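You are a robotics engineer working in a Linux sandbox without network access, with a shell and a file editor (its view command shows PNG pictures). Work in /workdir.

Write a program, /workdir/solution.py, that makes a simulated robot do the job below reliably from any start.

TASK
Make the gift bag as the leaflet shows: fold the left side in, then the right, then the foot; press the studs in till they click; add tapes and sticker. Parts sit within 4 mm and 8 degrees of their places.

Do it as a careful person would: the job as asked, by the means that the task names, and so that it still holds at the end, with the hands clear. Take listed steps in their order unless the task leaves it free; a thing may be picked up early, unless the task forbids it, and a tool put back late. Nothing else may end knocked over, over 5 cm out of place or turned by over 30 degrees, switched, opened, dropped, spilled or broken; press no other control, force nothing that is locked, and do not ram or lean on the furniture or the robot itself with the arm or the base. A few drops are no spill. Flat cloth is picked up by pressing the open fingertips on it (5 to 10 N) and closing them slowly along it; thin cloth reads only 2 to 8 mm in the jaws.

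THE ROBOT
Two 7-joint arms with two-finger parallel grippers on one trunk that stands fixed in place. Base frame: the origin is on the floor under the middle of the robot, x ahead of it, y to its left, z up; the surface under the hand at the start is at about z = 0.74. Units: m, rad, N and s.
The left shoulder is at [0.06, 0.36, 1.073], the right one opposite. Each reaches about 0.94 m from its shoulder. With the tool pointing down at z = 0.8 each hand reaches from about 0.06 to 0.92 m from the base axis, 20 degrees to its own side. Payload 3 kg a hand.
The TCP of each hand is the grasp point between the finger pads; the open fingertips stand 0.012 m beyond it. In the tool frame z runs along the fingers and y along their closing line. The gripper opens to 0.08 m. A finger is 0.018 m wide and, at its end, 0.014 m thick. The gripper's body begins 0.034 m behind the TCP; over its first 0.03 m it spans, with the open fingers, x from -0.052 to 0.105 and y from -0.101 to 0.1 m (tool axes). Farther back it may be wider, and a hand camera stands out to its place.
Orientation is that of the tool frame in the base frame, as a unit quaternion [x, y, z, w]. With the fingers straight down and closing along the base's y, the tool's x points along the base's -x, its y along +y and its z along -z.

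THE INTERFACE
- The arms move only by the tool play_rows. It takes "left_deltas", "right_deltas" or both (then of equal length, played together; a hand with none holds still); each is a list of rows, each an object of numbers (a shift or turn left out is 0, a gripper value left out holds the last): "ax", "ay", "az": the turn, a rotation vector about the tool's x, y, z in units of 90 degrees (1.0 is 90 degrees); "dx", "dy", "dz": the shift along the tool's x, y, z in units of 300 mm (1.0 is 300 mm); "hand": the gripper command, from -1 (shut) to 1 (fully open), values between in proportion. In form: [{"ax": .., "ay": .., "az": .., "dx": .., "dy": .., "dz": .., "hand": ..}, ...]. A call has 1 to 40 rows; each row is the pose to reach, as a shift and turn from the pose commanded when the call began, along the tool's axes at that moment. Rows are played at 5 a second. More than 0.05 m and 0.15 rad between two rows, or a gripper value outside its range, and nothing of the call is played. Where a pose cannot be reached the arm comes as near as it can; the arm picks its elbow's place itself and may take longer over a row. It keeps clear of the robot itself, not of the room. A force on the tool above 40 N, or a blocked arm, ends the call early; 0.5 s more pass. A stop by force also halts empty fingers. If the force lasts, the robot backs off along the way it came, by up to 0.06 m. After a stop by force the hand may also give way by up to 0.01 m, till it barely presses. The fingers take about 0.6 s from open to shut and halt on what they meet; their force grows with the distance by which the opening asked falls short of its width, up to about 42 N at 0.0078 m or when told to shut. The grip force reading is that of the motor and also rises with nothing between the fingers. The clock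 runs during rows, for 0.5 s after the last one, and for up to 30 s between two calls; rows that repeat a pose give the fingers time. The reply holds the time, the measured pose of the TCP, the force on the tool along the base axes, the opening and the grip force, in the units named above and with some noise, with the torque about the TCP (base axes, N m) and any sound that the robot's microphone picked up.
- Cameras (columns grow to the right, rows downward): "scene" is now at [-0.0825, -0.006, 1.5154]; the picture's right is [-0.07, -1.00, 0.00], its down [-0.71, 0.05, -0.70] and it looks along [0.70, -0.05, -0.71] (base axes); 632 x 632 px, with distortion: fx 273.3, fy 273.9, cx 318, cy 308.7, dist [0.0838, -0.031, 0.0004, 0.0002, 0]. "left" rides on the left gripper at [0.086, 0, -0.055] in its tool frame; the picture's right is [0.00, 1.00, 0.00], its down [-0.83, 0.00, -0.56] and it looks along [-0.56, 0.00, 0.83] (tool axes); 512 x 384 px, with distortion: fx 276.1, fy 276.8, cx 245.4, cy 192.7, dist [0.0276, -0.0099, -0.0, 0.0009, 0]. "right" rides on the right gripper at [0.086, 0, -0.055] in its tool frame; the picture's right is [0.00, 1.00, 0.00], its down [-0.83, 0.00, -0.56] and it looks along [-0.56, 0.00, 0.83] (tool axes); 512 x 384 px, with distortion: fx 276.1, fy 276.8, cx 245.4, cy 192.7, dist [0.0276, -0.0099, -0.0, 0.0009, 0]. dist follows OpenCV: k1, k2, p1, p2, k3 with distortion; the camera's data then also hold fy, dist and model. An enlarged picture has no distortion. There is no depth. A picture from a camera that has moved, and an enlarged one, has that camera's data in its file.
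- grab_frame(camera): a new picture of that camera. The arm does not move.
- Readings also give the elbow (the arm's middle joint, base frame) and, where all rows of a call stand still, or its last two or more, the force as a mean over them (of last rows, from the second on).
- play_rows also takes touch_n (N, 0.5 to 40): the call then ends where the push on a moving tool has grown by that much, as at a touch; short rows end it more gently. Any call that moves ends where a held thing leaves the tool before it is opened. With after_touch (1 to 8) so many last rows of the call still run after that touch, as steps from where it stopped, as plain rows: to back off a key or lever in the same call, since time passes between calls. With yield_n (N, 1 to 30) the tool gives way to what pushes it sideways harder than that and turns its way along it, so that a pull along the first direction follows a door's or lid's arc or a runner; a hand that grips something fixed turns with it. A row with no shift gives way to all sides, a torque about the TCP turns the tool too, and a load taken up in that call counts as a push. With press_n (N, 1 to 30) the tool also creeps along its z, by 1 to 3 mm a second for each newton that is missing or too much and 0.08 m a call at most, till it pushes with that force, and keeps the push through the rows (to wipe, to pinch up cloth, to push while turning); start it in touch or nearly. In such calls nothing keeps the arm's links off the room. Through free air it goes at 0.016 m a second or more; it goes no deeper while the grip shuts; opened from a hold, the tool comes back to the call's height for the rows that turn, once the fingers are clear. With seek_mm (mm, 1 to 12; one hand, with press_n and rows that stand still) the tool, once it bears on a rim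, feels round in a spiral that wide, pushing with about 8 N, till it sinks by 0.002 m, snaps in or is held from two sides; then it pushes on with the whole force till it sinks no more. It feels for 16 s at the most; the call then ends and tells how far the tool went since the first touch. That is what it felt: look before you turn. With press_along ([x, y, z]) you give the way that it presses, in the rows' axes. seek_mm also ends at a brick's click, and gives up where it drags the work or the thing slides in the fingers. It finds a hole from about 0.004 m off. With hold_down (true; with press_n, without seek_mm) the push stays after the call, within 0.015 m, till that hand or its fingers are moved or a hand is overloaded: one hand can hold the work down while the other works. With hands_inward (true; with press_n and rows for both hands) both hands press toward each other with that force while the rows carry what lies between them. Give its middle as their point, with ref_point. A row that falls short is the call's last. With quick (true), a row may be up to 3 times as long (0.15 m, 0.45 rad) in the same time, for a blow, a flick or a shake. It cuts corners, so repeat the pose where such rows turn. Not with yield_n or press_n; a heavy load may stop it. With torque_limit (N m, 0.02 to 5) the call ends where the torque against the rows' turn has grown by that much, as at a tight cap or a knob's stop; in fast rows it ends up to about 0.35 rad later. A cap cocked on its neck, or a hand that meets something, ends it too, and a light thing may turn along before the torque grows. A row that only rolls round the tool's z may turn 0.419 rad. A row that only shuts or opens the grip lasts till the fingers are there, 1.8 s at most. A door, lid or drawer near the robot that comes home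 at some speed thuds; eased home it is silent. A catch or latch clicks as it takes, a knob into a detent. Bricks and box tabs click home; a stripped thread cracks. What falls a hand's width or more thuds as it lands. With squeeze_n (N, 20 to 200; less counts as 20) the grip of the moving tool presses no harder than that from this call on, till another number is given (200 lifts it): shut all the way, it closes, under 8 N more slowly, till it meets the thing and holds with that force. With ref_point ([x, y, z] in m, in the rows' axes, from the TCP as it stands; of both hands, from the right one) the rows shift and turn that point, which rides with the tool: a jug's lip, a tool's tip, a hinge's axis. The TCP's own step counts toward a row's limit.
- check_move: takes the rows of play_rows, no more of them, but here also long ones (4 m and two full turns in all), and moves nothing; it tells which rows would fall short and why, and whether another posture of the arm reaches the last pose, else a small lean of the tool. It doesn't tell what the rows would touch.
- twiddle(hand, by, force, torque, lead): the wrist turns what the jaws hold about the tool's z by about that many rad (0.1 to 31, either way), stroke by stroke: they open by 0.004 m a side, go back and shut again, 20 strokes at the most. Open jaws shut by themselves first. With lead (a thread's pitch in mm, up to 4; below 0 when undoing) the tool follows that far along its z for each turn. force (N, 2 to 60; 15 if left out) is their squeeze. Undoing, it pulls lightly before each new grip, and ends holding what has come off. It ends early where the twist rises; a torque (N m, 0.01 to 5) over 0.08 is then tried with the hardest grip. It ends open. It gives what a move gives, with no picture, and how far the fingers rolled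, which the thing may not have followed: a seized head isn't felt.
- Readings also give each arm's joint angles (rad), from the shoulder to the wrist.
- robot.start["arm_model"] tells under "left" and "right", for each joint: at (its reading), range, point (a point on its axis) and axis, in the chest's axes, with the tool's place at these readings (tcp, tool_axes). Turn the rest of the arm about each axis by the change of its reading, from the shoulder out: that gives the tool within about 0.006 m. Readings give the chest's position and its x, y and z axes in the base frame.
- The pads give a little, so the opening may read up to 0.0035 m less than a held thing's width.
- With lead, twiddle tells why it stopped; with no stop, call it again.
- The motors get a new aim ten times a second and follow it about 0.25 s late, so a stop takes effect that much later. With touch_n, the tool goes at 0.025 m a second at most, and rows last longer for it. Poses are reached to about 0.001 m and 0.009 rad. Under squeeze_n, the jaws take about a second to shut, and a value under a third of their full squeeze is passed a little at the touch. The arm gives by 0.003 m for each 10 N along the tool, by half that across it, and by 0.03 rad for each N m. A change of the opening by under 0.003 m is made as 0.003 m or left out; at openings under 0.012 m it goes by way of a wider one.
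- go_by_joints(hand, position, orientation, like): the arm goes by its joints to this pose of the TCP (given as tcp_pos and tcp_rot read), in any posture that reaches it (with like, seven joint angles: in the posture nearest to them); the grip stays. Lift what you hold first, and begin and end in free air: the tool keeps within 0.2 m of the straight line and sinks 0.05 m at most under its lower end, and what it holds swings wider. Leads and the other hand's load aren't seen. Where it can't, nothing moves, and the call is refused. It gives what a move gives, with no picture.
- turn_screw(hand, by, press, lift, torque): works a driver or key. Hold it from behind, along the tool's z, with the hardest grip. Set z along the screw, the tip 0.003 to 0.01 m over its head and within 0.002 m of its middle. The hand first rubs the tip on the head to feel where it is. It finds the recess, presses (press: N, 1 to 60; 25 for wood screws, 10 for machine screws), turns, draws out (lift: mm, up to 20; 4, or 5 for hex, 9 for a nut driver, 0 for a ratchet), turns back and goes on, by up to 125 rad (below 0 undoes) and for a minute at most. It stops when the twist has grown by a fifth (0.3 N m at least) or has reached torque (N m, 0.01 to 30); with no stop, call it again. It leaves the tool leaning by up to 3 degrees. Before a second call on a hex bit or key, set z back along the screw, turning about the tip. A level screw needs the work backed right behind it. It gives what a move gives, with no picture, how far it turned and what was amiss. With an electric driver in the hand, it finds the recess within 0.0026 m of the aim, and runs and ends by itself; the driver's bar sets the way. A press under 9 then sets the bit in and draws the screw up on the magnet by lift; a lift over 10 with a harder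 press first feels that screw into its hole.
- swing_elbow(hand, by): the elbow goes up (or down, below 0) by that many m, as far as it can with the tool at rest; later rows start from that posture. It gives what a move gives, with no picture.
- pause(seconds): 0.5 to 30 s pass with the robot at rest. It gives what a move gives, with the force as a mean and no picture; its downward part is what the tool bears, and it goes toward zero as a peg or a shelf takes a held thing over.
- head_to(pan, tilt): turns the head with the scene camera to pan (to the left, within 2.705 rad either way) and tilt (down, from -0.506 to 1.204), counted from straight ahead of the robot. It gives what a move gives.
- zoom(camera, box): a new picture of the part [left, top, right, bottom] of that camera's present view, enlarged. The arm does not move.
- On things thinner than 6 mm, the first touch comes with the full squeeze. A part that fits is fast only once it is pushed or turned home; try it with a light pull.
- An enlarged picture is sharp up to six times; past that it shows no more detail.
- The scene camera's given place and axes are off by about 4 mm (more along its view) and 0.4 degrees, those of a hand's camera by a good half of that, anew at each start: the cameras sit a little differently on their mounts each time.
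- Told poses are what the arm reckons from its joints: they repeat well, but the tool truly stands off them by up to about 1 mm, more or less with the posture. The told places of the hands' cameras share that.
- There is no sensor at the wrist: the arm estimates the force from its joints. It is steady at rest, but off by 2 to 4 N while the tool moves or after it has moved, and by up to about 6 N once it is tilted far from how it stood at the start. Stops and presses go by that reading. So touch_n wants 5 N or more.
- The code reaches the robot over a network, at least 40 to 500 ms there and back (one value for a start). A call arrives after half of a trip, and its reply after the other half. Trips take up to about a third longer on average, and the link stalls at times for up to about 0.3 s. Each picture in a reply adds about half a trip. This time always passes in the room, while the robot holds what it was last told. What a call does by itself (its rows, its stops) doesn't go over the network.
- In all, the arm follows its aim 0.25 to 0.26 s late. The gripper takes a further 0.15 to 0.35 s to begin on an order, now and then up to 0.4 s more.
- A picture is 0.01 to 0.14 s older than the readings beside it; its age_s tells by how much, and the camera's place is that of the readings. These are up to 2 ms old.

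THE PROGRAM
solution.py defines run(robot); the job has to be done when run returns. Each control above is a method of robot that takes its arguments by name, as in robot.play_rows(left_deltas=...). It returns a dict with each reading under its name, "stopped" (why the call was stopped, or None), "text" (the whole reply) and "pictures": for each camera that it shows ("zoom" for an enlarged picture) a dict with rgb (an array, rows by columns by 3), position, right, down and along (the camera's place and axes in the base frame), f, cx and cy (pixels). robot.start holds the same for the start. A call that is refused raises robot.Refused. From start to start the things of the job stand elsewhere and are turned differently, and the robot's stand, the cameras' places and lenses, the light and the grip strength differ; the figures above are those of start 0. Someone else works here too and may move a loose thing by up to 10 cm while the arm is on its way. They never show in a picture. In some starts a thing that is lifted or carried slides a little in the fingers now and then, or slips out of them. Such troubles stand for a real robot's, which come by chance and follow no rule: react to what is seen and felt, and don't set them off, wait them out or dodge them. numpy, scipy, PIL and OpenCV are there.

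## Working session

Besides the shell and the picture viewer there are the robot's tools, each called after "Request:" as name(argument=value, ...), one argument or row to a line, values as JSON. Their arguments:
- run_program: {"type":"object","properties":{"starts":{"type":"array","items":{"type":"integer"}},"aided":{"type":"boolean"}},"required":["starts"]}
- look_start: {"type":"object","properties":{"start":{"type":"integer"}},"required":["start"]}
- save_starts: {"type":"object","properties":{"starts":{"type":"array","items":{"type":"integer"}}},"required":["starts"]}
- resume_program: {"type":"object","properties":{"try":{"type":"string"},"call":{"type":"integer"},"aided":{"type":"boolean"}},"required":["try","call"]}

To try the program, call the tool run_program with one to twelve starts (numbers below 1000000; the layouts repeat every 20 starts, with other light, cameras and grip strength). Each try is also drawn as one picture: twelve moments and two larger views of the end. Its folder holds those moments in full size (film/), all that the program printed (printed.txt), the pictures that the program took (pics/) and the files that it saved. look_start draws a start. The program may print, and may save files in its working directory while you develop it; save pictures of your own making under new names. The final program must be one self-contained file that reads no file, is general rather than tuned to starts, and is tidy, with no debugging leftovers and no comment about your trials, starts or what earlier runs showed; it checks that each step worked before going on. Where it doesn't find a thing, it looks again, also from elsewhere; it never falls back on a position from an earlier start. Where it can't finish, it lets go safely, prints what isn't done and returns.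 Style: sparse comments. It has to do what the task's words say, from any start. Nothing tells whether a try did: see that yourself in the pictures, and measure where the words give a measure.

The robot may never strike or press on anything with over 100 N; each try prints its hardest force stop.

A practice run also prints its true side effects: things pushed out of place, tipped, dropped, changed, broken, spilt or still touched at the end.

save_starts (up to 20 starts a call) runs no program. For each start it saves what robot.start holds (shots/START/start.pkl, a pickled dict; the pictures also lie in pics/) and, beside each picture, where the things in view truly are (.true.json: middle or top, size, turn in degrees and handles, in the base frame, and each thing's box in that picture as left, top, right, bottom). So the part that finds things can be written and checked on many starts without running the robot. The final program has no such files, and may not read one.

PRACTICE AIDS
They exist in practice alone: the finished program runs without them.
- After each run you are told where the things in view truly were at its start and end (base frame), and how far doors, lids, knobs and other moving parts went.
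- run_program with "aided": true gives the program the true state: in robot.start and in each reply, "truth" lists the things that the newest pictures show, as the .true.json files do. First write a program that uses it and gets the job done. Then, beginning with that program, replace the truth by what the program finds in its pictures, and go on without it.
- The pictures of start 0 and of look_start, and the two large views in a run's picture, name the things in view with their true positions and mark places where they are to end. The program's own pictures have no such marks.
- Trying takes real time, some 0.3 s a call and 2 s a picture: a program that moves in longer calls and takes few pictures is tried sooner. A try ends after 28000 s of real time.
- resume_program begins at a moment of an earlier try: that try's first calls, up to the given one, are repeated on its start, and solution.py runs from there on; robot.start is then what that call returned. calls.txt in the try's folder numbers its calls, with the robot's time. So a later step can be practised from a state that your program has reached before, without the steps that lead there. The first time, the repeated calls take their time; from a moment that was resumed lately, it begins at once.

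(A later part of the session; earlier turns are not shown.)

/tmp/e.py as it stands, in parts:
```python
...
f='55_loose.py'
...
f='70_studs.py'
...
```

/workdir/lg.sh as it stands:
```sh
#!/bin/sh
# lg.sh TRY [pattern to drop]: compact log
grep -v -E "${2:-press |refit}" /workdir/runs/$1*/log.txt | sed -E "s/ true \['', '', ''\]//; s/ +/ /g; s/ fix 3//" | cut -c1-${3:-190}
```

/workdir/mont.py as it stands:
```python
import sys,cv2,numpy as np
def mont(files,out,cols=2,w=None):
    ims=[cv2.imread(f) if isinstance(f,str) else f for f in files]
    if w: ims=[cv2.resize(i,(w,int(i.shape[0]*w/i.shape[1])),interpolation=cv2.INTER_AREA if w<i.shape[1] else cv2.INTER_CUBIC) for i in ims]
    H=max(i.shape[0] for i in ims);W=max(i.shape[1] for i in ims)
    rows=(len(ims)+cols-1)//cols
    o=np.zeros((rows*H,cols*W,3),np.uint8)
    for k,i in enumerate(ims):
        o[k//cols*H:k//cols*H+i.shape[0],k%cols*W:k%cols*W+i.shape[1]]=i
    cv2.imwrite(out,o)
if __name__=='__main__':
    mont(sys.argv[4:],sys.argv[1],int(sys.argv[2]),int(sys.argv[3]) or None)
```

Request:
run_program(
  starts=[65,64,67,69,70,73,75,76,78,81,82,80],
  aided=true,
)

```text
start 65: the program ran to its end; ended at 505 s after 307 calls; force stops 0; side effects: none; picture: runs/096_start65/film.png
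truly, at the start (base frame, m): printed sheet middle [0.414, 0.028, 0.74], turned -110.0 degrees; white tape strip middle [0.368, -0.285, 0.785], turned -121.0 degrees; white tape strip middle [0.42, -0.316, 0.785], turned -121.0 degrees; purple sticker middle [0.477, -0.347, 0.786], turned -121.0 degrees; gold press stud middle [0.486, 0.223, 0.747], turned -7.0 degrees; gold press stud middle [0.314, 0.187, 0.747], turned -20.0 degrees; gold press stud middle [0.348, 0.225, 0.747], turned 177.0 degrees; printed sheet right flap middle [0.373, -0.089, 0.756], turned to 19.7 degrees (shut 180.0, open 0.0); printed sheet left flap middle [0.458, 0.143, 0.756], turned to 19.7 degrees (shut 180.0, open 0.0); tape strip holder middle [0.414, -0.335, 0.762], turned -121.0 degrees; leaflet middle [0.681, 0.124, 0.873], turned -92.0 degrees; stud holder middle [0.418, 0.29, 0.748], turned -90.0 degrees; printed sheet foot flap middle [0.294, 0.072, 0.751], turned to 32.0 degrees (shut 180.0, open 0.0)
truly, at the end (base frame, m): printed sheet middle [0.448, 0.058, 0.74], turned -91.0 degrees; white tape strip middle [0.528, 0.058, 0.744], turned -91.0 degrees; white tape strip middle [0.412, 0.06, 0.744], turned -91.0 degrees; purple sticker middle [0.471, 0.059, 0.744], turned -91.0 degrees; gold press stud middle [0.36, 0.114, 0.749], turned -9.0 degrees; gold press stud middle [0.358, 0.004, 0.749], turned -12.0 degrees; gold press stud middle [0.359, 0.059, 0.749], turned 176.0 degrees; tape strip holder middle [0.414, -0.335, 0.762], turned -121.0 degrees; stud holder middle [0.418, 0.29, 0.748], turned -90.0 degrees
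truly, parts that move: printed sheet right flap turns from 180 (shut) to 0 (open) degrees: 19.7 at the start, 17.5 to 180.3 on the way, 179.7 at the end; printed sheet left flap turns from 180 (shut) to 0 (open) degrees: 19.7 at the start, 19.7 to 180.3 on the way, 179.6 at the end; printed sheet foot flap turns from 180 (shut) to 0 (open) degrees: 32 at the start, 32 to 180.3 on the way, 179.6 at the end
The gift bag is made.

start 64: the program ran to its end; ended at 541 s after 300 calls; force stops 0; side effects: none; picture: runs/096_start64/film.png
truly, at the start (base frame, m): printed sheet middle [0.562, 0.043, 0.74], turned -88.0 degrees; white tape strip middle [0.464, -0.299, 0.785], turned -120.0 degrees; white tape strip middle [0.516, -0.329, 0.785], turned -120.0 degrees; purple sticker middle [0.573, -0.36, 0.786], turned -120.0 degrees; gold press stud middle [0.484, 0.315, 0.747], turned 121.0 degrees; gold press stud middle [0.643, 0.352, 0.747], turned 152.0 degrees; gold press stud middle [0.661, 0.234, 0.747], turned -44.0 degrees; stud holder middle [0.568, 0.29, 0.748], turned -90.0 degrees; printed sheet left flap middle [0.559, 0.166, 0.756], turned to 19.7 degrees (shut 180.0, open 0.0); printed sheet right flap middle [0.569, -0.081, 0.756], turned to 19.7 degrees (shut 180.0, open 0.0); leaflet middle [0.826, -0.001, 0.873], turned -90.0 degrees; printed sheet foot flap middle [0.435, 0.038, 0.751], turned to 32.0 degrees (shut 180.0, open 0.0); tape strip holder middle [0.51, -0.349, 0.762], turned -120.0 degrees
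truly, at the end (base frame, m): printed sheet middle [0.561, 0.048, 0.74], turned -87.0 degrees; white tape strip middle [0.527, 0.047, 0.744], turned -86.0 degrees; white tape strip middle [0.641, 0.054, 0.744], turned -86.0 degrees; purple sticker middle [0.584, 0.051, 0.744], turned -87.0 degrees; gold press stud middle [0.473, 0.043, 0.749], turned 139.0 degrees; gold press stud middle [0.469, 0.098, 0.749], turned 155.0 degrees; gold press stud middle [0.476, -0.012, 0.749], turned 35.0 degrees; tape strip holder middle [0.51, -0.349, 0.762], turned -120.0 degrees; stud holder middle [0.568, 0.29, 0.748], turned -90.0 degrees
truly, parts that move: printed sheet left flap turns from 180 (shut) to 0 (open) degrees: 19.7 at the start, 19.7 to 180.3 on the way, 179.6 at the end; printed sheet right flap turns from 180 (shut) to 0 (open) degrees: 19.7 at the start, 19.7 to 180.3 on the way, 179.7 at the end; printed sheet foot flap turns from 180 (shut) to 0 (open) degrees: 32 at the start, 32 to 180.3 on the way, 179.6 at the end
The gift bag is made.

start 67: the program ran to its end; ended at 563 s after 338 calls; force stops 0; side effects: none; picture: runs/096_start67/film.png
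truly, at the start (base frame, m): printed sheet middle [0.399, 0.01, 0.74], turned -73.0 degrees; white tape strip middle [0.407, -0.236, 0.785], turned -95.0 degrees; white tape strip middle [0.467, -0.241, 0.785], turned -95.0 degrees; purple sticker middle [0.532, -0.244, 0.786], turned -95.0 degrees; gold press stud middle [0.448, 0.069, 0.748], turned -63.0 degrees; gold press stud middle [0.475, 0.347, 0.747], turned -107.0 degrees; printed sheet right flap middle [0.437, -0.108, 0.756], turned to 19.7 degrees (shut 180.0, open 0.0); tape strip holder middle [0.47, -0.261, 0.762], turned -95.0 degrees; leaflet middle [0.682, 0.01, 0.873], turned -90.0 degrees; stud holder middle [0.418, 0.29, 0.748], turned -90.0 degrees; printed sheet foot flap middle [0.277, -0.027, 0.751], turned to 32.0 degrees (shut 180.0, open 0.0); printed sheet left flap middle [0.364, 0.129, 0.756], turned to 19.7 degrees (shut 180.0, open 0.0)
truly, at the end (base frame, m): printed sheet middle [0.446, 0.065, 0.74], turned -86.0 degrees; white tape strip middle [0.411, 0.064, 0.744], turned -86.0 degrees; white tape strip middle [0.527, 0.069, 0.744], turned -89.0 degrees; purple sticker middle [0.47, 0.067, 0.744], turned -86.0 degrees; gold press stud middle [0.361, 0.005, 0.749], turned -131.0 degrees; gold press stud middle [0.358, 0.06, 0.749], turned -60.0 degrees; gold press stud middle [0.354, 0.115, 0.749], turned -98.0 degrees; stud holder middle [0.418, 0.29, 0.748], turned -90.0 degrees; tape strip holder middle [0.47, -0.261, 0.762], turned -95.0 degrees
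truly, parts that move: printed sheet right flap turns from 180 (shut) to 0 (open) degrees: 19.7 at the start, 19.7 to 180.3 on the way, 179.7 at the end; printed sheet foot flap turns from 180 (shut) to 0 (open) degrees: 32 at the start, 32 to 180.3 on the way, 179.6 at the end; printed sheet left flap turns from 180 (shut) to 0 (open) degrees: 19.7 at the start, 19 to 180.3 on the way, 179.6 at the end
The gift bag is made.

start 69: the program ran to its end; ended at 552 s after 323 calls; force stops 0; side effects: none; picture: runs/096_start69/film.png
truly, at the start (base frame, m): printed sheet middle [0.415, -0.027, 0.74], turned -89.0 degrees; white tape strip middle [0.445, -0.32, 0.785], turned -104.0 degrees; white tape strip middle [0.504, -0.334, 0.785], turned -104.0 degrees; purple sticker middle [0.567, -0.347, 0.786], turned -104.0 degrees; leaflet middle [0.678, 0.041, 0.873], turned -86.0 degrees; tape strip holder middle [0.504, -0.355, 0.762], turned -104.0 degrees; stud holder middle [0.418, 0.29, 0.748], turned -90.0 degrees; printed sheet left flap middle [0.414, 0.097, 0.756], turned to 19.7 degrees (shut 180.0, open 0.0); printed sheet right flap middle [0.419, -0.151, 0.756], turned to 19.7 degrees (shut 180.0, open 0.0)
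truly, at the end (base frame, m): printed sheet middle [0.419, 0.036, 0.74], turned -89.0 degrees; white tape strip middle [0.385, 0.036, 0.744], turned -90.0 degrees; white tape strip middle [0.499, 0.037, 0.744], turned -90.0 degrees; purple sticker middle [0.442, 0.037, 0.744], turned -90.0 degrees; gold press stud middle [0.33, 0.09, 0.749], turned -159.0 degrees; gold press stud middle [0.331, -0.02, 0.749], turned -147.0 degrees; gold press stud middle [0.33, 0.035, 0.749], turned 147.0 degrees; tape strip holder middle [0.504, -0.355, 0.762], turned -104.0 degrees; stud holder middle [0.418, 0.29, 0.748], turned -90.0 degrees
truly, parts that move: printed sheet left flap turns from 180 (shut) to 0 (open) degrees: 19.7 at the start, 19.7 to 180.3 on the way, 179.6 at the end; printed sheet right flap turns from 180 (shut) to 0 (open) degrees: 19.7 at the start, 19.7 to 180.3 on the way, 179.7 at the end; printed sheet foot flap turns from 180 (shut) to 0 (open) degrees: 32 at the start, 32 to 180.3 on the way, 179.6 at the end
The gift bag is made.

start 70: the program ran to its end; ended at 796 s after 431 calls; force stops 1, the hardest at 40 N; side effects: none; picture: runs/096_start70/film.png
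truly, at the start (base frame, m): printed sheet middle [0.393, 0.0, 0.74], turned -97.0 degrees; white tape strip middle [0.37, -0.305, 0.785], turned -98.0 degrees; white tape strip middle [0.43, -0.313, 0.785], turned -98.0 degrees; purple sticker middle [0.494, -0.32, 0.786], turned -98.0 degrees; gold press stud middle [0.483, 0.331, 0.747], turned 76.0 degrees; stud holder middle [0.418, 0.29, 0.748], turned -90.0 degrees; printed sheet left flap middle [0.409, 0.123, 0.756], turned to 19.7 degrees (shut 180.0, open 0.0); leaflet middle [0.681, 0.042, 0.873], turned -91.0 degrees; tape strip holder middle [0.432, -0.334, 0.762], turned -98.0 degrees; printed sheet foot flap middle [0.266, 0.015, 0.751], turned to 32.0 degrees (shut 180.0, open 0.0); printed sheet right flap middle [0.38, -0.123, 0.756], turned to 19.7 degrees (shut 180.0, open 0.0)
truly, at the end (base frame, m): printed sheet middle [0.448, 0.03, 0.74], turned -99.0 degrees; white tape strip middle [0.37, -0.305, 0.785], turned -98.0 degrees; white tape strip middle [0.43, -0.313, 0.785], turned -98.0 degrees; purple sticker middle [0.494, -0.32, 0.786], turned -98.0 degrees; gold press stud middle [0.368, 0.098, 0.749], turned 7.0 degrees; gold press stud middle [0.36, 0.044, 0.749], turned -171.0 degrees; tape strip holder middle [0.432, -0.334, 0.762], turned -98.0 degrees; stud holder middle [0.418, 0.29, 0.748], turned -90.0 degrees
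truly, parts that move: printed sheet left flap turns from 180 (shut) to 0 (open) degrees: 19.7 at the start, 19.1 to 180.3 on the way, 179.6 at the end; printed sheet foot flap turns from 180 (shut) to 0 (open) degrees: 32 at the start, 32 to 180.3 on the way, 179.6 at the end; printed sheet right flap turns from 180 (shut) to 0 (open) degrees: 19.7 at the start, 19.6 to 180.3 on the way, 179.7 at the end
folding the right side: the move stopped (stopped in row 5 (right hand): the force on the tool passed its limit at 40 N (the readings are from after the stop); the commanded pose is now the measured one)
setting stud 3: no loose stud is to be seen
setting stud 3: no loose stud is to be seen
setting stud 3: the stud isn't to be seen there
setting stud 3: no loose stud is to be seen
setting stud 3: no loose stud is to be seen
setting stud 3: no loose stud is to be seen
Not done: setting stud 3; laying the first tape; smoothing the first tape; laying the second tape; smoothing the second tape; laying the sticker; smoothing the sticker

start 73: the program ran to its end; ended at 567 s after 292 calls; force stops 0; side effects: none; picture: runs/096_start73/film.png
truly, at the start (base frame, m): printed sheet middle [0.429, -0.097, 0.74], turned -98.0 degrees; white tape strip middle [0.426, -0.386, 0.785], turned -126.0 degrees; white tape strip middle [0.475, -0.422, 0.785], turned -126.0 degrees; purple sticker middle [0.529, -0.458, 0.786], turned -126.0 degrees; gold press stud middle [0.594, -0.089, 0.747], turned 46.0 degrees; gold press stud middle [0.588, -0.131, 0.747], turned 168.0 degrees; stud holder middle [0.452, 0.202, 0.748], turned -126.0 degrees; leaflet middle [0.73, -0.129, 0.873], turned -91.0 degrees; printed sheet left flap middle [0.448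, 0.025, 0.756], turned to 19.5 degrees (shut 180.0, open 0.0); tape strip holder middle [0.467, -0.441, 0.762], turned -126.0 degrees; printed sheet right flap middle [0.414, -0.22, 0.756], turned to 19.5 degrees (shut 180.0, open 0.0)
truly, at the end (base frame, m): printed sheet middle [0.438, -0.032, 0.74], turned -96.0 degrees; white tape strip middle [0.518, -0.039, 0.744], turned -96.0 degrees; white tape strip middle [0.403, -0.03, 0.744], turned -96.0 degrees; purple sticker middle [0.461, -0.035, 0.744], turned -96.0 degrees; gold press stud middle [0.349, -0.023, 0.749], turned -135.0 degrees; gold press stud middle [0.354, 0.031, 0.749], turned 41.0 degrees; gold press stud middle [0.344, -0.078, 0.749], turned 162.0 degrees; tape strip holder middle [0.467, -0.441, 0.762], turned -126.0 degrees; box lid middle [0.63, 0.82, 0.897], turned -90.0 degrees; stud holder middle [0.452, 0.202, 0.748], turned -126.0 degrees
truly, parts that move: printed sheet left flap turns from 180 (shut) to 0 (open) degrees: 19.5 at the start, 19.5 to 180.3 on the way, 179.6 at the end; printed sheet right flap turns from 180 (shut) to 0 (open) degrees: 19.5 at the start, 19.5 to 180.3 on the way, 179.7 at the end; printed sheet foot flap turns from 180 (shut) to 0 (open) degrees: 32 at the start, 32 to 180.3 on the way, 179.6 at the end
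The gift bag is made.

start 75: the program ran to its end; ended at 564 s after 332 calls; force stops 1, the hardest at 40 N; side effects: none; picture: runs/096_start75/film.png
truly, at the start (base frame, m): printed sheet middle [0.393, 0.078, 0.74], turned -95.0 degrees; white tape strip middle [0.325, -0.299, 0.785], turned -56.0 degrees; white tape strip middle [0.375, -0.265, 0.785], turned -56.0 degrees; purple sticker middle [0.427, -0.227, 0.786], turned -56.0 degrees; gold press stud middle [0.391, 0.353, 0.747], turned 132.0 degrees; gold press stud middle [0.444, 0.123, 0.748], turned -94.0 degrees; gold press stud middle [0.525, 0.309, 0.747], turned -136.0 degrees; leaflet middle [0.651, 0.035, 0.873], turned -86.0 degrees; printed sheet right flap middle [0.385, -0.046, 0.756], turned to 19.5 degrees (shut 180.0, open 0.0); stud holder middle [0.418, 0.29, 0.748], turned -90.0 degrees; printed sheet left flap middle [0.404, 0.201, 0.756], turned to 19.5 degrees (shut 180.0, open 0.0); tape strip holder middle [0.39, -0.279, 0.762], turned -56.0 degrees; printed sheet foot flap middle [0.266, 0.088, 0.751], turned to 32.0 degrees (shut 180.0, open 0.0)
truly, at the end (base frame, m): printed sheet middle [0.414, 0.041, 0.74], turned -91.0 degrees; white tape strip middle [0.378, 0.042, 0.744], turned -91.0 degrees; white tape strip middle [0.494, 0.04, 0.744], turned -91.0 degrees; purple sticker middle [0.436, 0.041, 0.744], turned -92.0 degrees; gold press stud middle [0.325, 0.043, 0.749], turned 131.0 degrees; gold press stud middle [0.324, -0.012, 0.749], turned -94.0 degrees; gold press stud middle [0.326, 0.098, 0.749], turned -130.0 degrees; tape strip holder middle [0.39, -0.279, 0.762], turned -56.0 degrees; stud holder middle [0.418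, 0.29, 0.748], turned -90.0 degrees
truly, parts that move: printed sheet right flap turns from 180 (shut) to 0 (open) degrees: 19.5 at the start, 19.5 to 180.3 on the way, 179.7 at the end; printed sheet left flap turns from 180 (shut) to 0 (open) degrees: 19.5 at the start, 19.1 to 180.3 on the way, 179.6 at the end; printed sheet foot flap turns from 180 (shut) to 0 (open) degrees: 32 at the start, 32 to 180.3 on the way, 179.6 at the end
folding the left side: the move stopped (stopped in row 5 (left hand): the force on the tool passed its limit at 40 N (the readings are from after the stop); the commanded pose is now the measured one)
The gift bag is made.

start 76: the program ran to its end; ended at 524 s after 325 calls; force stops 0; side effects: none; picture: runs/096_start76/film.png
truly, at the start (base frame, m): printed sheet middle [0.394, -0.025, 0.74], turned -93.0 degrees; white tape strip middle [0.33, -0.246, 0.785], turned -89.0 degrees; white tape strip middle [0.39, -0.245, 0.785], turned -89.0 degrees; purple sticker middle [0.455, -0.241, 0.786], turned -89.0 degrees; gold press stud middle [0.524, 0.236, 0.747], turned -28.0 degrees; gold press stud middle [0.555, -0.029, 0.747], turned -130.0 degrees; gold press stud middle [0.388, -0.008, 0.748], turned 22.0 degrees; stud holder middle [0.418, 0.24, 0.748], turned -90.0 degrees; printed sheet left flap middle [0.401, 0.098, 0.756], turned to 19.7 degrees (shut 180.0, open 0.0); tape strip holder middle [0.396, -0.264, 0.762], turned -89.0 degrees; printed sheet right flap middle [0.39, -0.149, 0.756], turned to 19.7 degrees (shut 180.0, open 0.0); leaflet middle [0.683, -0.013, 0.873], turned -91.0 degrees; printed sheet foot flap middle [0.266, -0.019, 0.751], turned to 32.0 degrees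 (shut 180.0, open 0.0)
truly, at the end (base frame, m): printed sheet middle [0.407, 0.062, 0.74], turned -88.0 degrees; white tape strip middle [0.487, 0.067, 0.744], turned -88.0 degrees; white tape strip middle [0.374, 0.061, 0.744], turned -88.0 degrees; purple sticker middle [0.43, 0.063, 0.744], turned -88.0 degrees; gold press stud middle [0.316, 0.114, 0.749], turned -26.0 degrees; gold press stud middle [0.319, 0.059, 0.749], turned -128.0 degrees; gold press stud middle [0.321, 0.004, 0.749], turned 25.0 degrees; tape strip holder middle [0.396, -0.264, 0.762], turned -89.0 degrees; stud holder middle [0.418, 0.24, 0.748], turned -90.0 degrees
truly, parts that move: printed sheet left flap turns from 180 (shut) to 0 (open) degrees: 19.7 at the start, 19.7 to 180.3 on the way, 179.6 at the end; printed sheet right flap turns from 180 (shut) to 0 (open) degrees: 19.7 at the start, 19.7 to 180.3 on the way, 179.7 at the end; printed sheet foot flap turns from 180 (shut) to 0 (open) degrees: 32 at the start, 32 to 180.3 on the way, 179.6 at the end
The gift bag is made.

start 78: the program ran to its end; ended at 810 s after 422 calls; force stops 0; side effects: none; picture: runs/096_start78/film.png
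truly, at the start (base frame, m): printed sheet middle [0.508, 0.006, 0.74], turned -90.0 degrees; white tape strip middle [0.466, -0.296, 0.785], turned -93.0 degrees; white tape strip middle [0.526, -0.299, 0.785], turned -93.0 degrees; purple sticker middle [0.591, -0.3, 0.786], turned -93.0 degrees; gold press stud middle [0.319, 0.224, 0.747], turned -115.0 degrees; gold press stud middle [0.528, 0.303, 0.747], turned 76.0 degrees; gold press stud middle [0.547, 0.071, 0.748], turned -109.0 degrees; printed sheet left flap middle [0.509, 0.129, 0.756], turned to 19.7 degrees (shut 180.0, open 0.0); tape strip holder middle [0.53, -0.319, 0.762], turned -93.0 degrees; stud holder middle [0.468, 0.24, 0.748], turned -90.0 degrees; printed sheet right flap middle [0.509, -0.118, 0.756], turned to 19.7 degrees (shut 180.0, open 0.0); leaflet middle [0.736, -0.034, 0.873], turned -88.0 degrees; printed sheet foot flap middle [0.38, 0.006, 0.751], turned to 32.0 degrees (shut 180.0, open 0.0)
truly, at the end (base frame, m): printed sheet middle [0.504, 0.055, 0.74], turned -90.0 degrees; white tape strip middle [0.466, -0.296, 0.785], turned -93.0 degrees; white tape strip middle [0.526, -0.299, 0.785], turned -93.0 degrees; purple sticker middle [0.591, -0.3, 0.786], turned -93.0 degrees; gold press stud middle [0.415, 0.055, 0.749], turned -116.0 degrees; gold press stud middle [0.415, 0.11, 0.749], turned -78.0 degrees; tape strip holder middle [0.53, -0.319, 0.762], turned -93.0 degrees; stud holder middle [0.468, 0.24, 0.748], turned -90.0 degrees
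truly, parts that move: printed sheet left flap turns from 180 (shut) to 0 (open) degrees: 19.7 at the start, 18.7 to 180.3 on the way, 179.6 at the end; printed sheet right flap turns from 180 (shut) to 0 (open) degrees: 19.7 at the start, 19.5 to 180.3 on the way, 179.7 at the end; printed sheet foot flap turns from 180 (shut) to 0 (open) degrees: 32 at the start, 32 to 180.3 on the way, 179.6 at the end
setting stud 3: the stud isn't to be seen there
setting stud 3: no loose stud is to be seen
setting stud 3: the stud isn't to be seen there
setting stud 3: the stud isn't to be seen there
setting stud 3: no loose stud is to be seen
setting stud 3: the stud isn't to be seen there
Not done: setting stud 3; laying the first tape; smoothing the first tape; laying the second tape; smoothing the second tape; laying the sticker; smoothing the sticker

start 81: the program ran to its end; ended at 664 s after 361 calls; force stops 0; side effects: none; picture: runs/096_start81/film.png
truly, at the start (base frame, m): printed sheet middle [0.478, -0.086, 0.74], turned -92.0 degrees; white tape strip middle [0.453, -0.358, 0.785], turned -90.0 degrees; white tape strip middle [0.513, -0.357, 0.785], turned -90.0 degrees; purple sticker middle [0.578, -0.355, 0.786], turned -90.0 degrees; gold press stud middle [0.383, 0.183, 0.747], turned -115.0 degrees; gold press stud middle [0.465, -0.026, 0.748], turned 18.0 degrees; gold press stud middle [0.351, 0.065, 0.747], turned -162.0 degrees; tape strip holder middle [0.518, -0.377, 0.762], turned -90.0 degrees; printed sheet left flap middle [0.484, 0.037, 0.756], turned to 19.7 degrees (shut 180.0, open 0.0); printed sheet right flap middle [0.475, -0.21, 0.756], turned to 19.7 degrees (shut 180.0, open 0.0); stud holder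 middle [0.468, 0.19, 0.748], turned -90.0 degrees; leaflet middle [0.723, -0.071, 0.873], turned -90.0 degrees; printed sheet foot flap middle [0.35, -0.082, 0.751], turned to 32.0 degrees (shut 180.0, open 0.0)
truly, at the end (base frame, m): printed sheet middle [0.485, 0.01, 0.74], turned -89.0 degrees; white tape strip middle [0.563, 0.01, 0.744], turned -93.0 degrees; white tape strip middle [0.449, 0.01, 0.744], turned -89.0 degrees; purple sticker middle [0.508, 0.01, 0.744], turned -90.0 degrees; gold press stud middle [0.396, 0.008, 0.749], turned -115.0 degrees; gold press stud middle [0.396, -0.046, 0.749], turned 170.0 degrees; gold press stud middle [0.395, 0.063, 0.749], turned -162.0 degrees; tape strip holder middle [0.518, -0.377, 0.762], turned -90.0 degrees
truly, parts that move: printed sheet left flap turns from 180 (shut) to 0 (open) degrees: 19.7 at the start, 19.1 to 180.3 on the way, 179.6 at the end; printed sheet right flap turns from 180 (shut) to 0 (open) degrees: 19.7 at the start, 19.5 to 180.3 on the way, 179.7 at the end; printed sheet foot flap turns from 180 (shut) to 0 (open) degrees: 32 at the start, 32 to 180.3 on the way, 179.6 at the end
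setting stud 3: the stud has gone
The gift bag is made.

start 82: the program ran to its end; ended at 797 s after 434 calls; force stops 2, the hardest at 40 N; side effects: none; picture: runs/096_start82/film.png
truly, at the start (base frame, m): printed sheet middle [0.427, -0.11, 0.74], turned -109.0 degrees; white tape strip middle [0.34, -0.448, 0.785], turned -74.0 degrees; white tape strip middle [0.398, -0.432, 0.785], turned -74.0 degrees; purple sticker middle [0.46, -0.412, 0.786], turned -74.0 degrees; gold press stud middle [0.49, 0.142, 0.747], turned -99.0 degrees; gold press stud middle [0.439, -0.093, 0.748], turned 32.0 degrees; gold press stud middle [0.521, -0.063, 0.748], turned -70.0 degrees; printed sheet left flap middle [0.468, 0.007, 0.756], turned to 19.5 degrees (shut 180.0, open 0.0); leaflet middle [0.685, -0.098, 0.873], turned -92.0 degrees; stud holder middle [0.418, 0.19, 0.748], turned -90.0 degrees; printed sheet foot flap middle [0.306, -0.068, 0.751], turned to 32.0 degrees (shut 180.0, open 0.0); tape strip holder middle [0.408, -0.45, 0.762], turned -74.0 degrees; printed sheet right flap middle [0.388, -0.227, 0.756], turned to 19.5 degrees (shut 180.0, open 0.0)
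truly, at the end (base frame, m): printed sheet middle [0.45, -0.058, 0.74], turned -88.0 degrees; white tape strip middle [0.417, -0.06, 0.744], turned -89.0 degrees; white tape strip middle [0.533, -0.054, 0.744], turned -88.0 degrees; purple sticker middle [0.475, -0.056, 0.744], turned -87.0 degrees; gold press stud middle [0.364, -0.117, 0.749], turned 59.0 degrees; gold press stud middle [0.361, -0.062, 0.749], turned 35.0 degrees; gold press stud middle [0.359, -0.007, 0.749], turned -98.0 degrees; tape strip holder middle [0.408, -0.45, 0.762], turned -74.0 degrees; box lid middle [0.58, 0.82, 0.897], turned -90.0 degrees
truly, parts that move: printed sheet left flap turns from 180 (shut) to 0 (open) degrees: 19.5 at the start, 15.7 to 180.3 on the way, 179.6 at the end; printed sheet foot flap turns from 180 (shut) to 0 (open) degrees: 32 at the start, 32 to 180.3 on the way, 179.6 at the end; printed sheet right flap turns from 180 (shut) to 0 (open) degrees: 19.5 at the start, 18.8 to 180.3 on the way, 179.7 at the end
folding the left side: the move stopped (stopped in row 5 (left hand): the force on the tool passed its limit at 40 N (the readings are from after the stop); the commanded pose is now the measured one)
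setting stud 1: the stud has gone
setting stud 1: the move stopped (stopped in row 3 (left hand): the force on the tool passed its limit at 40 N (the readings are from after the stop); the commanded pose is now the measured one)
laying the first tape: a hand doesn't get to its place
laying the first tape: a hand doesn't get to its place
laying the first tape: a hand doesn't get to its place
laying the first tape: a hand doesn't get to its place
The gift bag is made.

start 80: the program ran to its end; ended at 677 s after 346 calls; force stops 0; side effects: none; picture: runs/096_start80/film.png
truly, at the start (base frame, m): printed sheet middle [0.708, 0.084, 0.74], turned -99.0 degrees; white tape strip middle [0.639, -0.302, 0.785], turned -66.0 degrees; white tape strip middle [0.694, -0.278, 0.785], turned -66.0 degrees; purple sticker middle [0.753, -0.25, 0.786], turned -66.0 degrees; gold press stud middle [0.689, 0.266, 0.747], turned 38.0 degrees; gold press stud middle [0.815, 0.303, 0.747], turned 67.0 degrees; gold press stud middle [0.645, 0.16, 0.748], turned -151.0 degrees; printed sheet foot flap middle [0.581, 0.104, 0.751], turned to 32.0 degrees (shut 180.0, open 0.0); printed sheet left flap middle [0.728, 0.206, 0.756], turned to 19.7 degrees (shut 180.0, open 0.0); stud holder middle [0.718, 0.34, 0.748], turned -90.0 degrees; tape strip holder middle [0.707, -0.294, 0.762], turned -66.0 degrees; printed sheet right flap middle [0.69, -0.038, 0.756], turned to 19.7 degrees (shut 180.0, open 0.0)
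truly, at the end (base frame, m): printed sheet middle [0.598, 0.005, 0.74], turned -86.0 degrees; white tape strip middle [0.428, -0.441, 1.072], turned 48.0 degrees; white tape strip middle [0.561, 0.017, 0.743], turned -88.0 degrees; purple sticker middle [0.753, -0.249, 0.786], turned -66.0 degrees; gold press stud middle [0.509, -0.001, 0.749], turned 41.0 degrees; gold press stud middle [0.505, 0.054, 0.749], turned 71.0 degrees; gold press stud middle [0.512, -0.056, 0.749], turned -147.0 degrees; bagged purple dress middle [0.304, -0.764, 0.845], turned 90.0 degrees
truly, parts that move: printed sheet foot flap turns from 180 (shut) to 0 (open) degrees: 32 at the start, 32 to 180.3 on the way, 179.6 at the end; printed sheet left flap turns from 180 (shut) to 0 (open) degrees: 19.7 at the start, 19.6 to 180.3 on the way, 179.8 at the end; printed sheet right flap turns from 180 (shut) to 0 (open) degrees: 19.7 at the start, 19.2 to 180.3 on the way, 180.1 at the end
smoothing the second tape: the second tape isn't on the bag
smoothing the second tape: the second tape isn't on the bag
smoothing the second tape: the second tape isn't on the bag
smoothing the second tape: the second tape isn't on the bag
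smoothing the second tape: the second tape isn't on the bag
smoothing the second tape: the second tape isn't on the bag
Not done: the first tape lies 14 mm and 0 degrees off; smoothing the second tape; laying the sticker; smoothing the sticker
```

```bash
cd /workdir
./lg.sh 096_start70 'refit|free_shift' 150 | head -70
```

```text
 0 0 >attempt finding the sheet
 5 4 survey S(0.397 -0.005 -97) err [ 4.4 -5.3 0. ] 0.4 ang [19. 18. 30.] studs [[255, 74], [390, 350], [487, 325]]
 19 27 calibrate S(0.392 0.000 -97) err [-0.6 0.2 -0.1] 0.2 ang [20. 20. 32.] true ['19.7', '19.7', '32.0'] mounts {'left': [-2.38, 0.14, -0.61, -2.16
 19 27 >attempt folding the left side
 22 31 survey S(0.392 -0.000 -97) err [-0.8 -0. -0.1] 0.2 ang [20. 20. 33.] studs [[250, 79], [386, 355], [482, 330]]
 22 31 >fold 0
 26 40 examine at [249. 83.1 749.9] tilt 68 az 113 err [ 0.7 -0.6 2.1] true tilt 0
 26 40 grasp_plan yaw -67 pitch 0 at [-2.5 0. 8. ] room -0.0054
 26 40 >drag [40. 0. 0.]
 35 55 press right want 15 load 16.7 depth 6.2 sunk -0.1
 40 62 survey S(0.430 0.002 -97) err [-0.8 0.2 -0.1] -0.1 ang [20. 20. 33.] studs [[386, 355], [249, 80], [483, 330]]
 44 70 examine at [249.4 82.9 749. ] tilt 71 az 111 err [ 1.1 -0.9 1.4] true tilt 0
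 44 70 grasp_plan yaw -69 pitch 0 at [-2.5 -0. 8. ] room 0.0089
 50 77 pick left w 0.0122
 55 89 set_aside [440. 380. 749.] pitch 52
 59 95 survey S(0.430 0.002 -97) err [-0.8 0.1 -0.1] -0.1 ang [20. 21. 33.] studs [[386, 355], [483, 330]]
 68 107 press right want 14 load 15.0 depth 6.3 sunk -0.0
 75 118 press left want 25 load 23.0 depth 7.0 sunk 0.1
 83 128 survey S(0.430 0.002 -97) err [-0.5 0.4 -0.1] -0.0 ang [172. 20. 32.] studs [[386, 355], [483, 330]]
 83 128 >attempt folding the right side
 85 128 survey S(0.431 0.003 -97) err [-0.4 0.5 -0.2] -0.0 ang [173. 20. 32.] studs [[386, 355], [483, 330]]
 85 128 >fold 1
 85 128 >drag [ 0. 30. 0.]
 91 141 press right want 15 load 13.7 depth 5.2 sunk 0.0
 96 147 survey S(0.431 0.035 -97) err [-0. -0. -0.2] 0.0 ang [173. 19. 32.] studs [[386, 355], [483, 330]]
 103 158 press left want 14 load 13.8 depth 3.6 sunk -0.3
 ! 108 [] stopped in row 5 (right hand): the force on the tool passed its limit at 40 N (the readings are from after the stop); the commanded pose is 
 108 168 >recover 
 114 175 survey S(0.434 0.047 -97) err [ 0.1 0.4 -0.2] 0.2 ang [173. 95. 32.] studs [[386, 355], [483, 330]]
 116 175 survey S(0.434 0.047 -97) err [ 0.1 0.3 -0.2] 0.2 ang [173. 95. 32.] studs [[386, 355], [483, 330]]
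 116 175 >fold 1
 123 188 press left want 14 load 14.8 depth 3.6 sunk -0.1
 131 200 press right want 25 load 26.3 depth 8.6 sunk -0.5
 139 210 survey S(0.435 0.047 -97) err [ 0.2 -0.5 -0.1] 0.2 ang [175. 174. 31.] studs [[386, 355], [483, 330]]
 139 210 >attempt folding the foot
 141 210 survey S(0.435 0.047 -97) err [ 0.3 -0.6 -0.1] 0.2 ang [175. 174. 31.] studs [[386, 355], [483, 330]]
 141 210 >fold 2
 141 210 >drag [ 10. -10. 0.]
 146 223 press right want 15 load 13.6 depth 4.0 sunk 0.0
 151 229 survey S(0.445 0.036 -97) err [-0.3 -0.7 -0.1] 0.0 ang [175. 174. 31.] studs [[386, 355], [483, 330]]
 159 243 press right want 14 load 14.3 depth 3.6 sunk -0.4
 166 252 press left want 25 load 27.2 depth 7.1 sunk -0.9
 176 268 survey S(0.447 0.035 -97) err [ 2.8 -0.3 -0.1] 0.2 ang [180. 180. 81.] studs [[386, 355], [483, 330]]
 180 278 >attempt setting stud 1
 184 284 examine at [386.9 356.4 748.9] tilt 0 az 0 err [-0.1 0.4 -0.1] true tilt 0
 184 284 grasp_plan yaw 0 pitch 0 at [0. 0. 8.] room 0.0160
 190 293 pick left w 0.0122
 ! 196 ['heard: snap'] None
 197 302 push_home True
 199 304 >attempt setting stud 2
 203 310 examine at [483.1 331.6 748.9] tilt 0 az 0 err [ 0.1 0.6 -0.1] true tilt 0
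 203 310 grasp_plan yaw 60 pitch 0 at [0. 0. 8.] room 0.0089
 209 320 pick left w 0.0122
 ! 216 ['heard: snap'] None
 217 330 push_home True
 219 333 >attempt setting stud 3
 223 338 survey S(0.449 0.030 -98) err [ 1.5 -0.2 0. ] 0.5 ang [180. 180. 165.] studs []
 256 416 >recover 
 260 423 survey S(0.449 0.030 -98) err [ 1.5 -0.3 0. ] 0.5 ang [180. 180. 164.] studs []
 262 423 survey S(0.449 0.030 -98) err [ 1.5 -0.2 0. ] 0.5 ang [180. 180. 165.] studs []
 295 503 >recover 
 299 510 survey S(0.449 0.030 -98) err [ 1.4 -0.2 0. ] 0.6 ang [180. 180. 164.] studs []
 301 510 survey S(0.449 0.030 -98) err [ 1.5 -0.2 0. ] 0.5 ang [180. 180. 164.] studs []
 311 530 >recover 
 315 536 survey S(0.449 0.030 -98) err [ 1.5 -0.2 0. ] 0.6 ang [180. 180. 164.] studs []
 317 536 survey S(0.449 0.030 -98) err [ 1.5 -0.2 0. ] 0.5 ang [180. 180. 164.] studs []
 352 618 >recover 
 356 624 survey S(0.449 0.030 -98) err [ 1.5 -0.1 0. ] 0.6 ang [180. 180. 164.] studs []
 358 624 survey S(0.449 0.030 -98) err [ 1.4 -0.2 0. ] 0.5 ang [180. 180. 164.] studs []
 391 704 >recover 
```

```bash
cd /workdir && ./lg.sh 096_start78 'refit|free_shift|press' 150 | head -60
```

```text
 0 0 >attempt finding the sheet
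 5 4 survey S(0.512 0.006 -90) err [ 4.3 0.1 -0. ] 0.1 ang [30. 28. 38.] studs [[327, 217], [531, 295], [554, 69]]
 19 28 calibrate S(0.508 0.006 -90) err [ 0. -0.2 -0.2] 0.1 ang [20. 20. 33.] true ['19.7', '19.7', '32.0'] mounts {'left': [0.66, 1.72, 3.13, 3.76, 3
 19 28 >attempt folding the left side
 22 33 survey S(0.508 0.006 -90) err [-0.4 -0.2 -0.2] 0.1 ang [20. 20. 33.] studs [[318, 221], [526, 301], [548, 70]]
 22 33 >fold 0
 26 41 examine at [548.2 71.2 749.8] tilt 0 az 0 err [ 1.2 0.2 -0.2] true tilt 0
 26 41 grasp_plan yaw -52 pitch 0 at [0. 0. 8.] room 0.0081
 32 48 pick left w 0.0122
 37 56 set_aside [580. 320. 749.1] pitch 0
 40 59 survey S(0.508 0.006 -90) err [-0.5 -0.2 -0.2] 0.1 ang [21. 20. 33.] studs [[318, 221], [579, 319]]
 40 59 >drag [ 0. -80. 0.]
 53 79 survey S(0.510 -0.074 -91) err [ 0.1 -0.5 -0.2] 0.5 ang [19. 20. 33.] studs [[318, 221], [579, 319]]
 75 110 survey S(0.510 -0.075 -91) err [-0.5 0.2 -0.2] 0.5 ang [173. 20. 33.] studs [[318, 221], [579, 319]]
 75 110 >attempt folding the right side
 77 110 survey S(0.511 -0.075 -91) err [-0.2 0.2 -0.2] 0.5 ang [173. 20. 32.] studs [[318, 221], [579, 319]]
 77 110 >fold 1
 77 110 >drag [-10. 120. 0.]
 88 132 survey S(0.501 0.055 -91) err [-0.5 -0.2 -0.2] 0.4 ang [175. 19. 32.] studs [[318, 221], [579, 318]]
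 112 165 survey S(0.502 0.055 -90) err [ 1. -0.2 -0.2] 0.5 ang [176. 174. 31.] studs [[318, 221], [579, 319]]
 112 165 >attempt folding the foot
 114 165 survey S(0.502 0.055 -90) err [ 1.3 -0.3 -0.2] 0.5 ang [176. 174. 30.] studs [[318, 221], [579, 319]]
 114 165 >fold 2
 137 201 survey S(0.505 0.053 -90) err [ 3. 0.3 -0.2] -0.2 ang [180. 180. 70.] studs [[318, 221], [579, 318]]
 141 211 >attempt setting stud 1
 146 222 examine at [318. 223. 748.8] tilt 0 az 0 err [-1. -1. -0.2] true tilt 0
 146 222 grasp_plan yaw 0 pitch 0 at [0. 0. 8.] room 0.0537
 152 231 pick right w 0.0124
 ! 159 ['heard: snap'] None
 160 240 push_home True
 162 242 >attempt setting stud 2
 167 252 examine at [580.8 320.5 748.8] tilt 0 az 0 err [ 0.8 0.5 -0.2] true tilt 0
 167 252 grasp_plan yaw 0 pitch 0 at [0. 0. 8.] room 0.0357
 173 260 pick left w 0.0122
 ! 180 ['heard: snap'] None
 181 270 push_home True
 183 273 >attempt setting stud 3
 187 278 survey S(0.506 0.055 -90) err [ 1.9 -0.5 -0.1] -0.1 ang [180. 180. 166.] studs []
 222 358 >recover 
 227 365 survey S(0.506 0.055 -90) err [ 2. -0.4 -0.1] -0.2 ang [180. 180. 166.] studs []
 229 365 survey S(0.506 0.055 -90) err [ 2. -0.5 -0.1] -0.1 ang [180. 180. 166.] studs []
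 262 447 >recover 
 265 452 survey S(0.506 0.054 -90) err [ 1.9 -0.5 -0.1] -0.1 ang [180. 180. 166.] studs []
 267 452 survey S(0.506 0.054 -90) err [ 2. -0.5 -0.1] -0.1 ang [180. 180. 166.] studs []
 301 533 >recover 
 305 542 survey S(0.506 0.055 -90) err [ 1.8 -0.4 -0.1] -0.1 ang [180. 180. 166.] studs []
 307 542 survey S(0.506 0.055 -90) err [ 2. -0.5 -0.1] -0.2 ang [180. 180. 166.] studs []
 341 624 >recover 
 345 633 survey S(0.506 0.055 -90) err [ 1.9 -0.4 -0.1] -0.2 ang [180. 180. 166.] studs []
 347 633 survey S(0.506 0.054 -90) err [ 2. -0.5 -0.1] -0.2 ang [180. 180. 166.] studs []
 379 714 >recover 
 382 718 survey S(0.506 0.054 -90) err [ 2. -0.5 -0.1] -0.1 ang [180. 180. 166.] studs []
 384 718 survey S(0.506 0.055 -90) err [ 2. -0.5 -0.1] -0.2 ang [180. 180. 166.] studs []
 419 800 >attempt getting clear
 419 800 >recover 
```

```bash
cd /workdir && ls runs/096_start78/pics | sed -n 12,24p | tr '\n' ' '; echo; ls runs/096_start70/pics | sed -n 12,28p | tr '\n' ' '; ls runs/096_start70/film
```

```text
005_zoom.png 006_zoom.json 006_zoom.png 009_left.json 009_left.png 011_left.json 011_left.png 014_left.json 014_left.png 018_right.json 018_right.png 020_right.json 020_right.png 
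005_zoom.png 006_zoom.json 006_zoom.png 009_left.json 009_left.png 011_left.json 011_left.png 014_left.json 014_left.png 018_right.json 018_right.png 020_right.json 020_right.png 023_right.json 023_right.png 025_zoom.json 025_zoom.png 00_0s.png
01_32s.png
02_58s.png
03_100s.png
04_144s.png
05_184s.png
06_257s.png
07_323s.png
08_460s.png
09_635s.png
10_709s.png
11_796s.png
```

```bash
cd /workdir && python3 - <<'EOF'
import glob
for t in ('096_start78','096_start70'):
    print([f.split('/')[-1][:-4] for f in sorted(glob.glob('runs/%s/pics/*.png'%t))][11:30])
EOF
```

```text
['020_right', '023_right', '025_zoom', '026_zoom', '029_zoom', '032_zoom', '034_left', '048_zoom', '049_zoom', '052_right', '064_zoom', '065_zoom', '068_right', '069_left', '074_left', '091_zoom', '092_zoom', '093_zoom', '094_zoom']
['020_right', '023_right', '025_zoom', '026_zoom', '029_zoom', '032_zoom', '037_right', '048_zoom', '049_zoom', '052_zoom', '054_zoom', '056_left', '072_zoom', '073_zoom', '076_right', '077_left', '085_left', '101_zoom', '102_zoom']
```

```bash
cd /workdir && A=runs/096_start78/pics; B=runs/096_start70/pics; python3 mont.py /tmp/m.png 3 440 $A/025_zoom.png $A/048_zoom.png $A/049_zoom.png $B/029_zoom.png $B/032_zoom.png $B/052_zoom.png $B/054_zoom.png $B/072_zoom.png $B/073_zoom.png
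```

```text
(no output)
```

View /tmp/m.png

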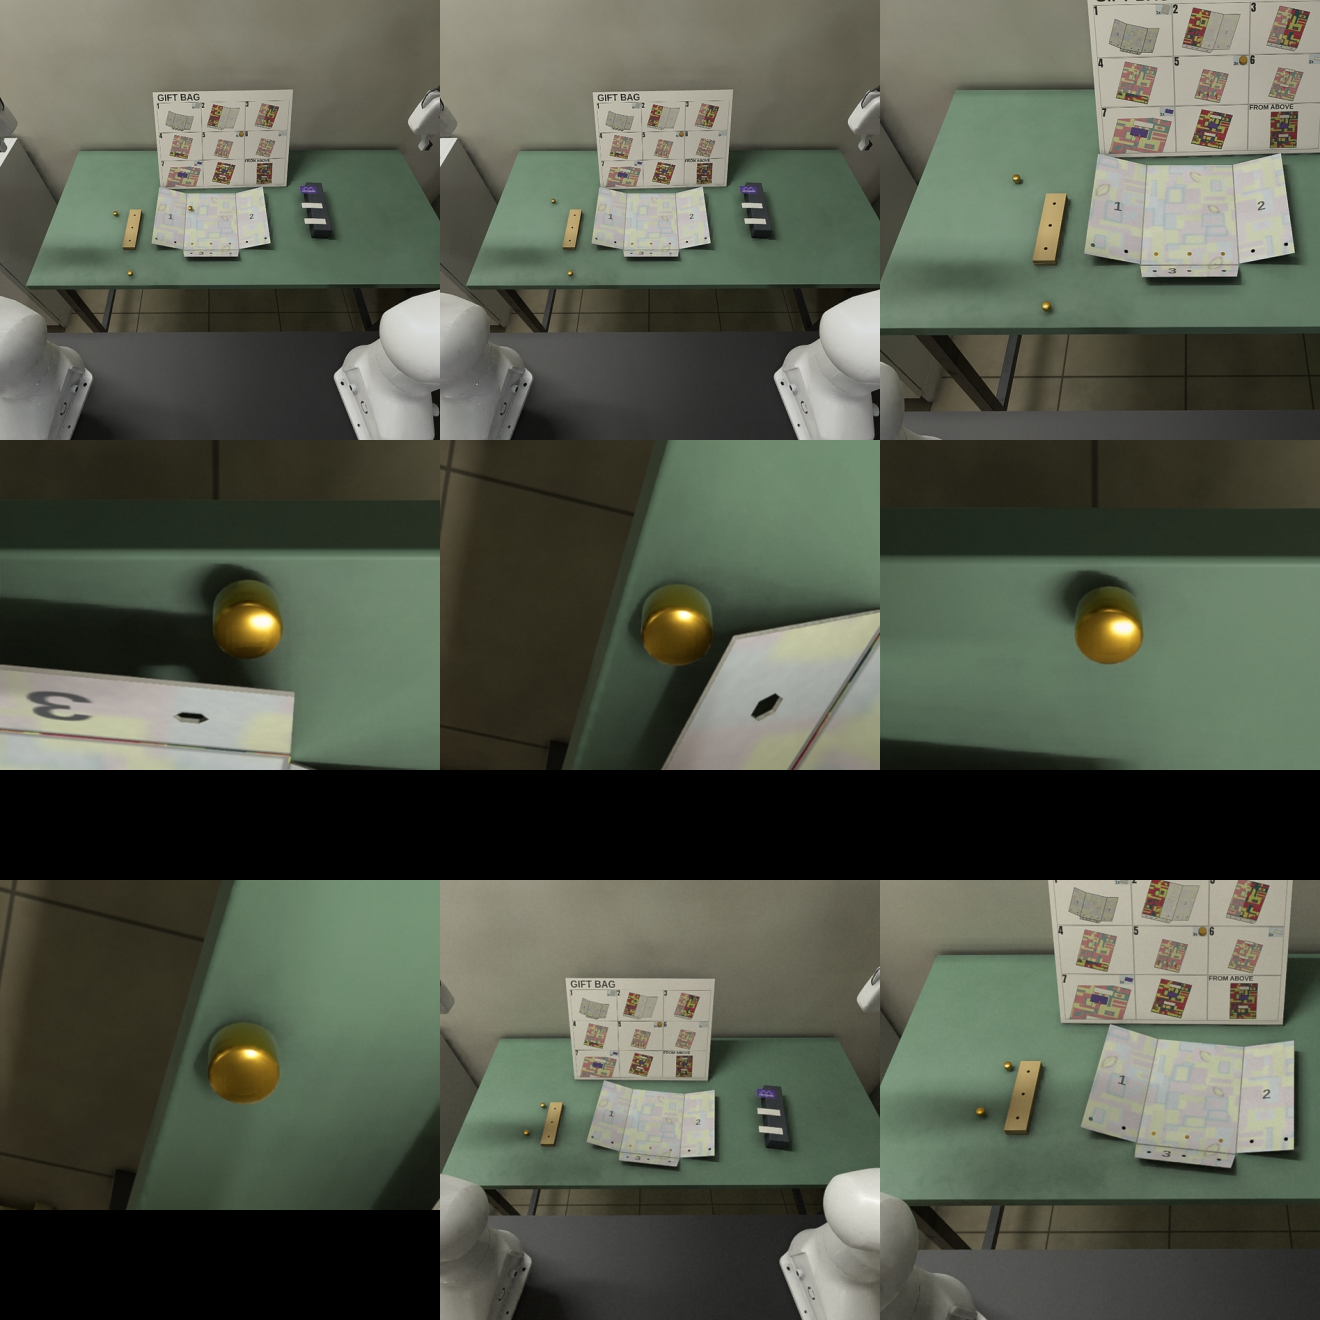

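```bash
cd /workdir && A=runs/096_start78/film; B=runs/096_start70/film; ls $A | tr '\n' ' '; python3 mont.py /tmp/m.png 3 440 $A/01_* $A/02_* $A/11_* $B/02_* $B/03_* $B/11_*; grep -n -E "^ *(3[0-9]|40) " runs/096_start78/calls.txt | cut -c1-100
```

```text
00_0s.png 01_34s.png 02_59s.png 03_97s.png 04_142s.png 05_177s.png 06_252s.png 07_318s.png 08_447s.png 09_620s.png 10_690s.png 11_810s.png 30:30 45.2 s play_rows
31:31 46.4 s play_rows
32:32 47.9 s play_rows
33:33 51.2 s play_rows
34:34 52.4 s play_rows
35:35 53.8 s play_rows
36:36 54.9 s play_rows
37:37 56.5 s play_rows
38:38 59.1 s play_rows
39:39 59.1 s zoom
40:40 60.4 s zoom
```

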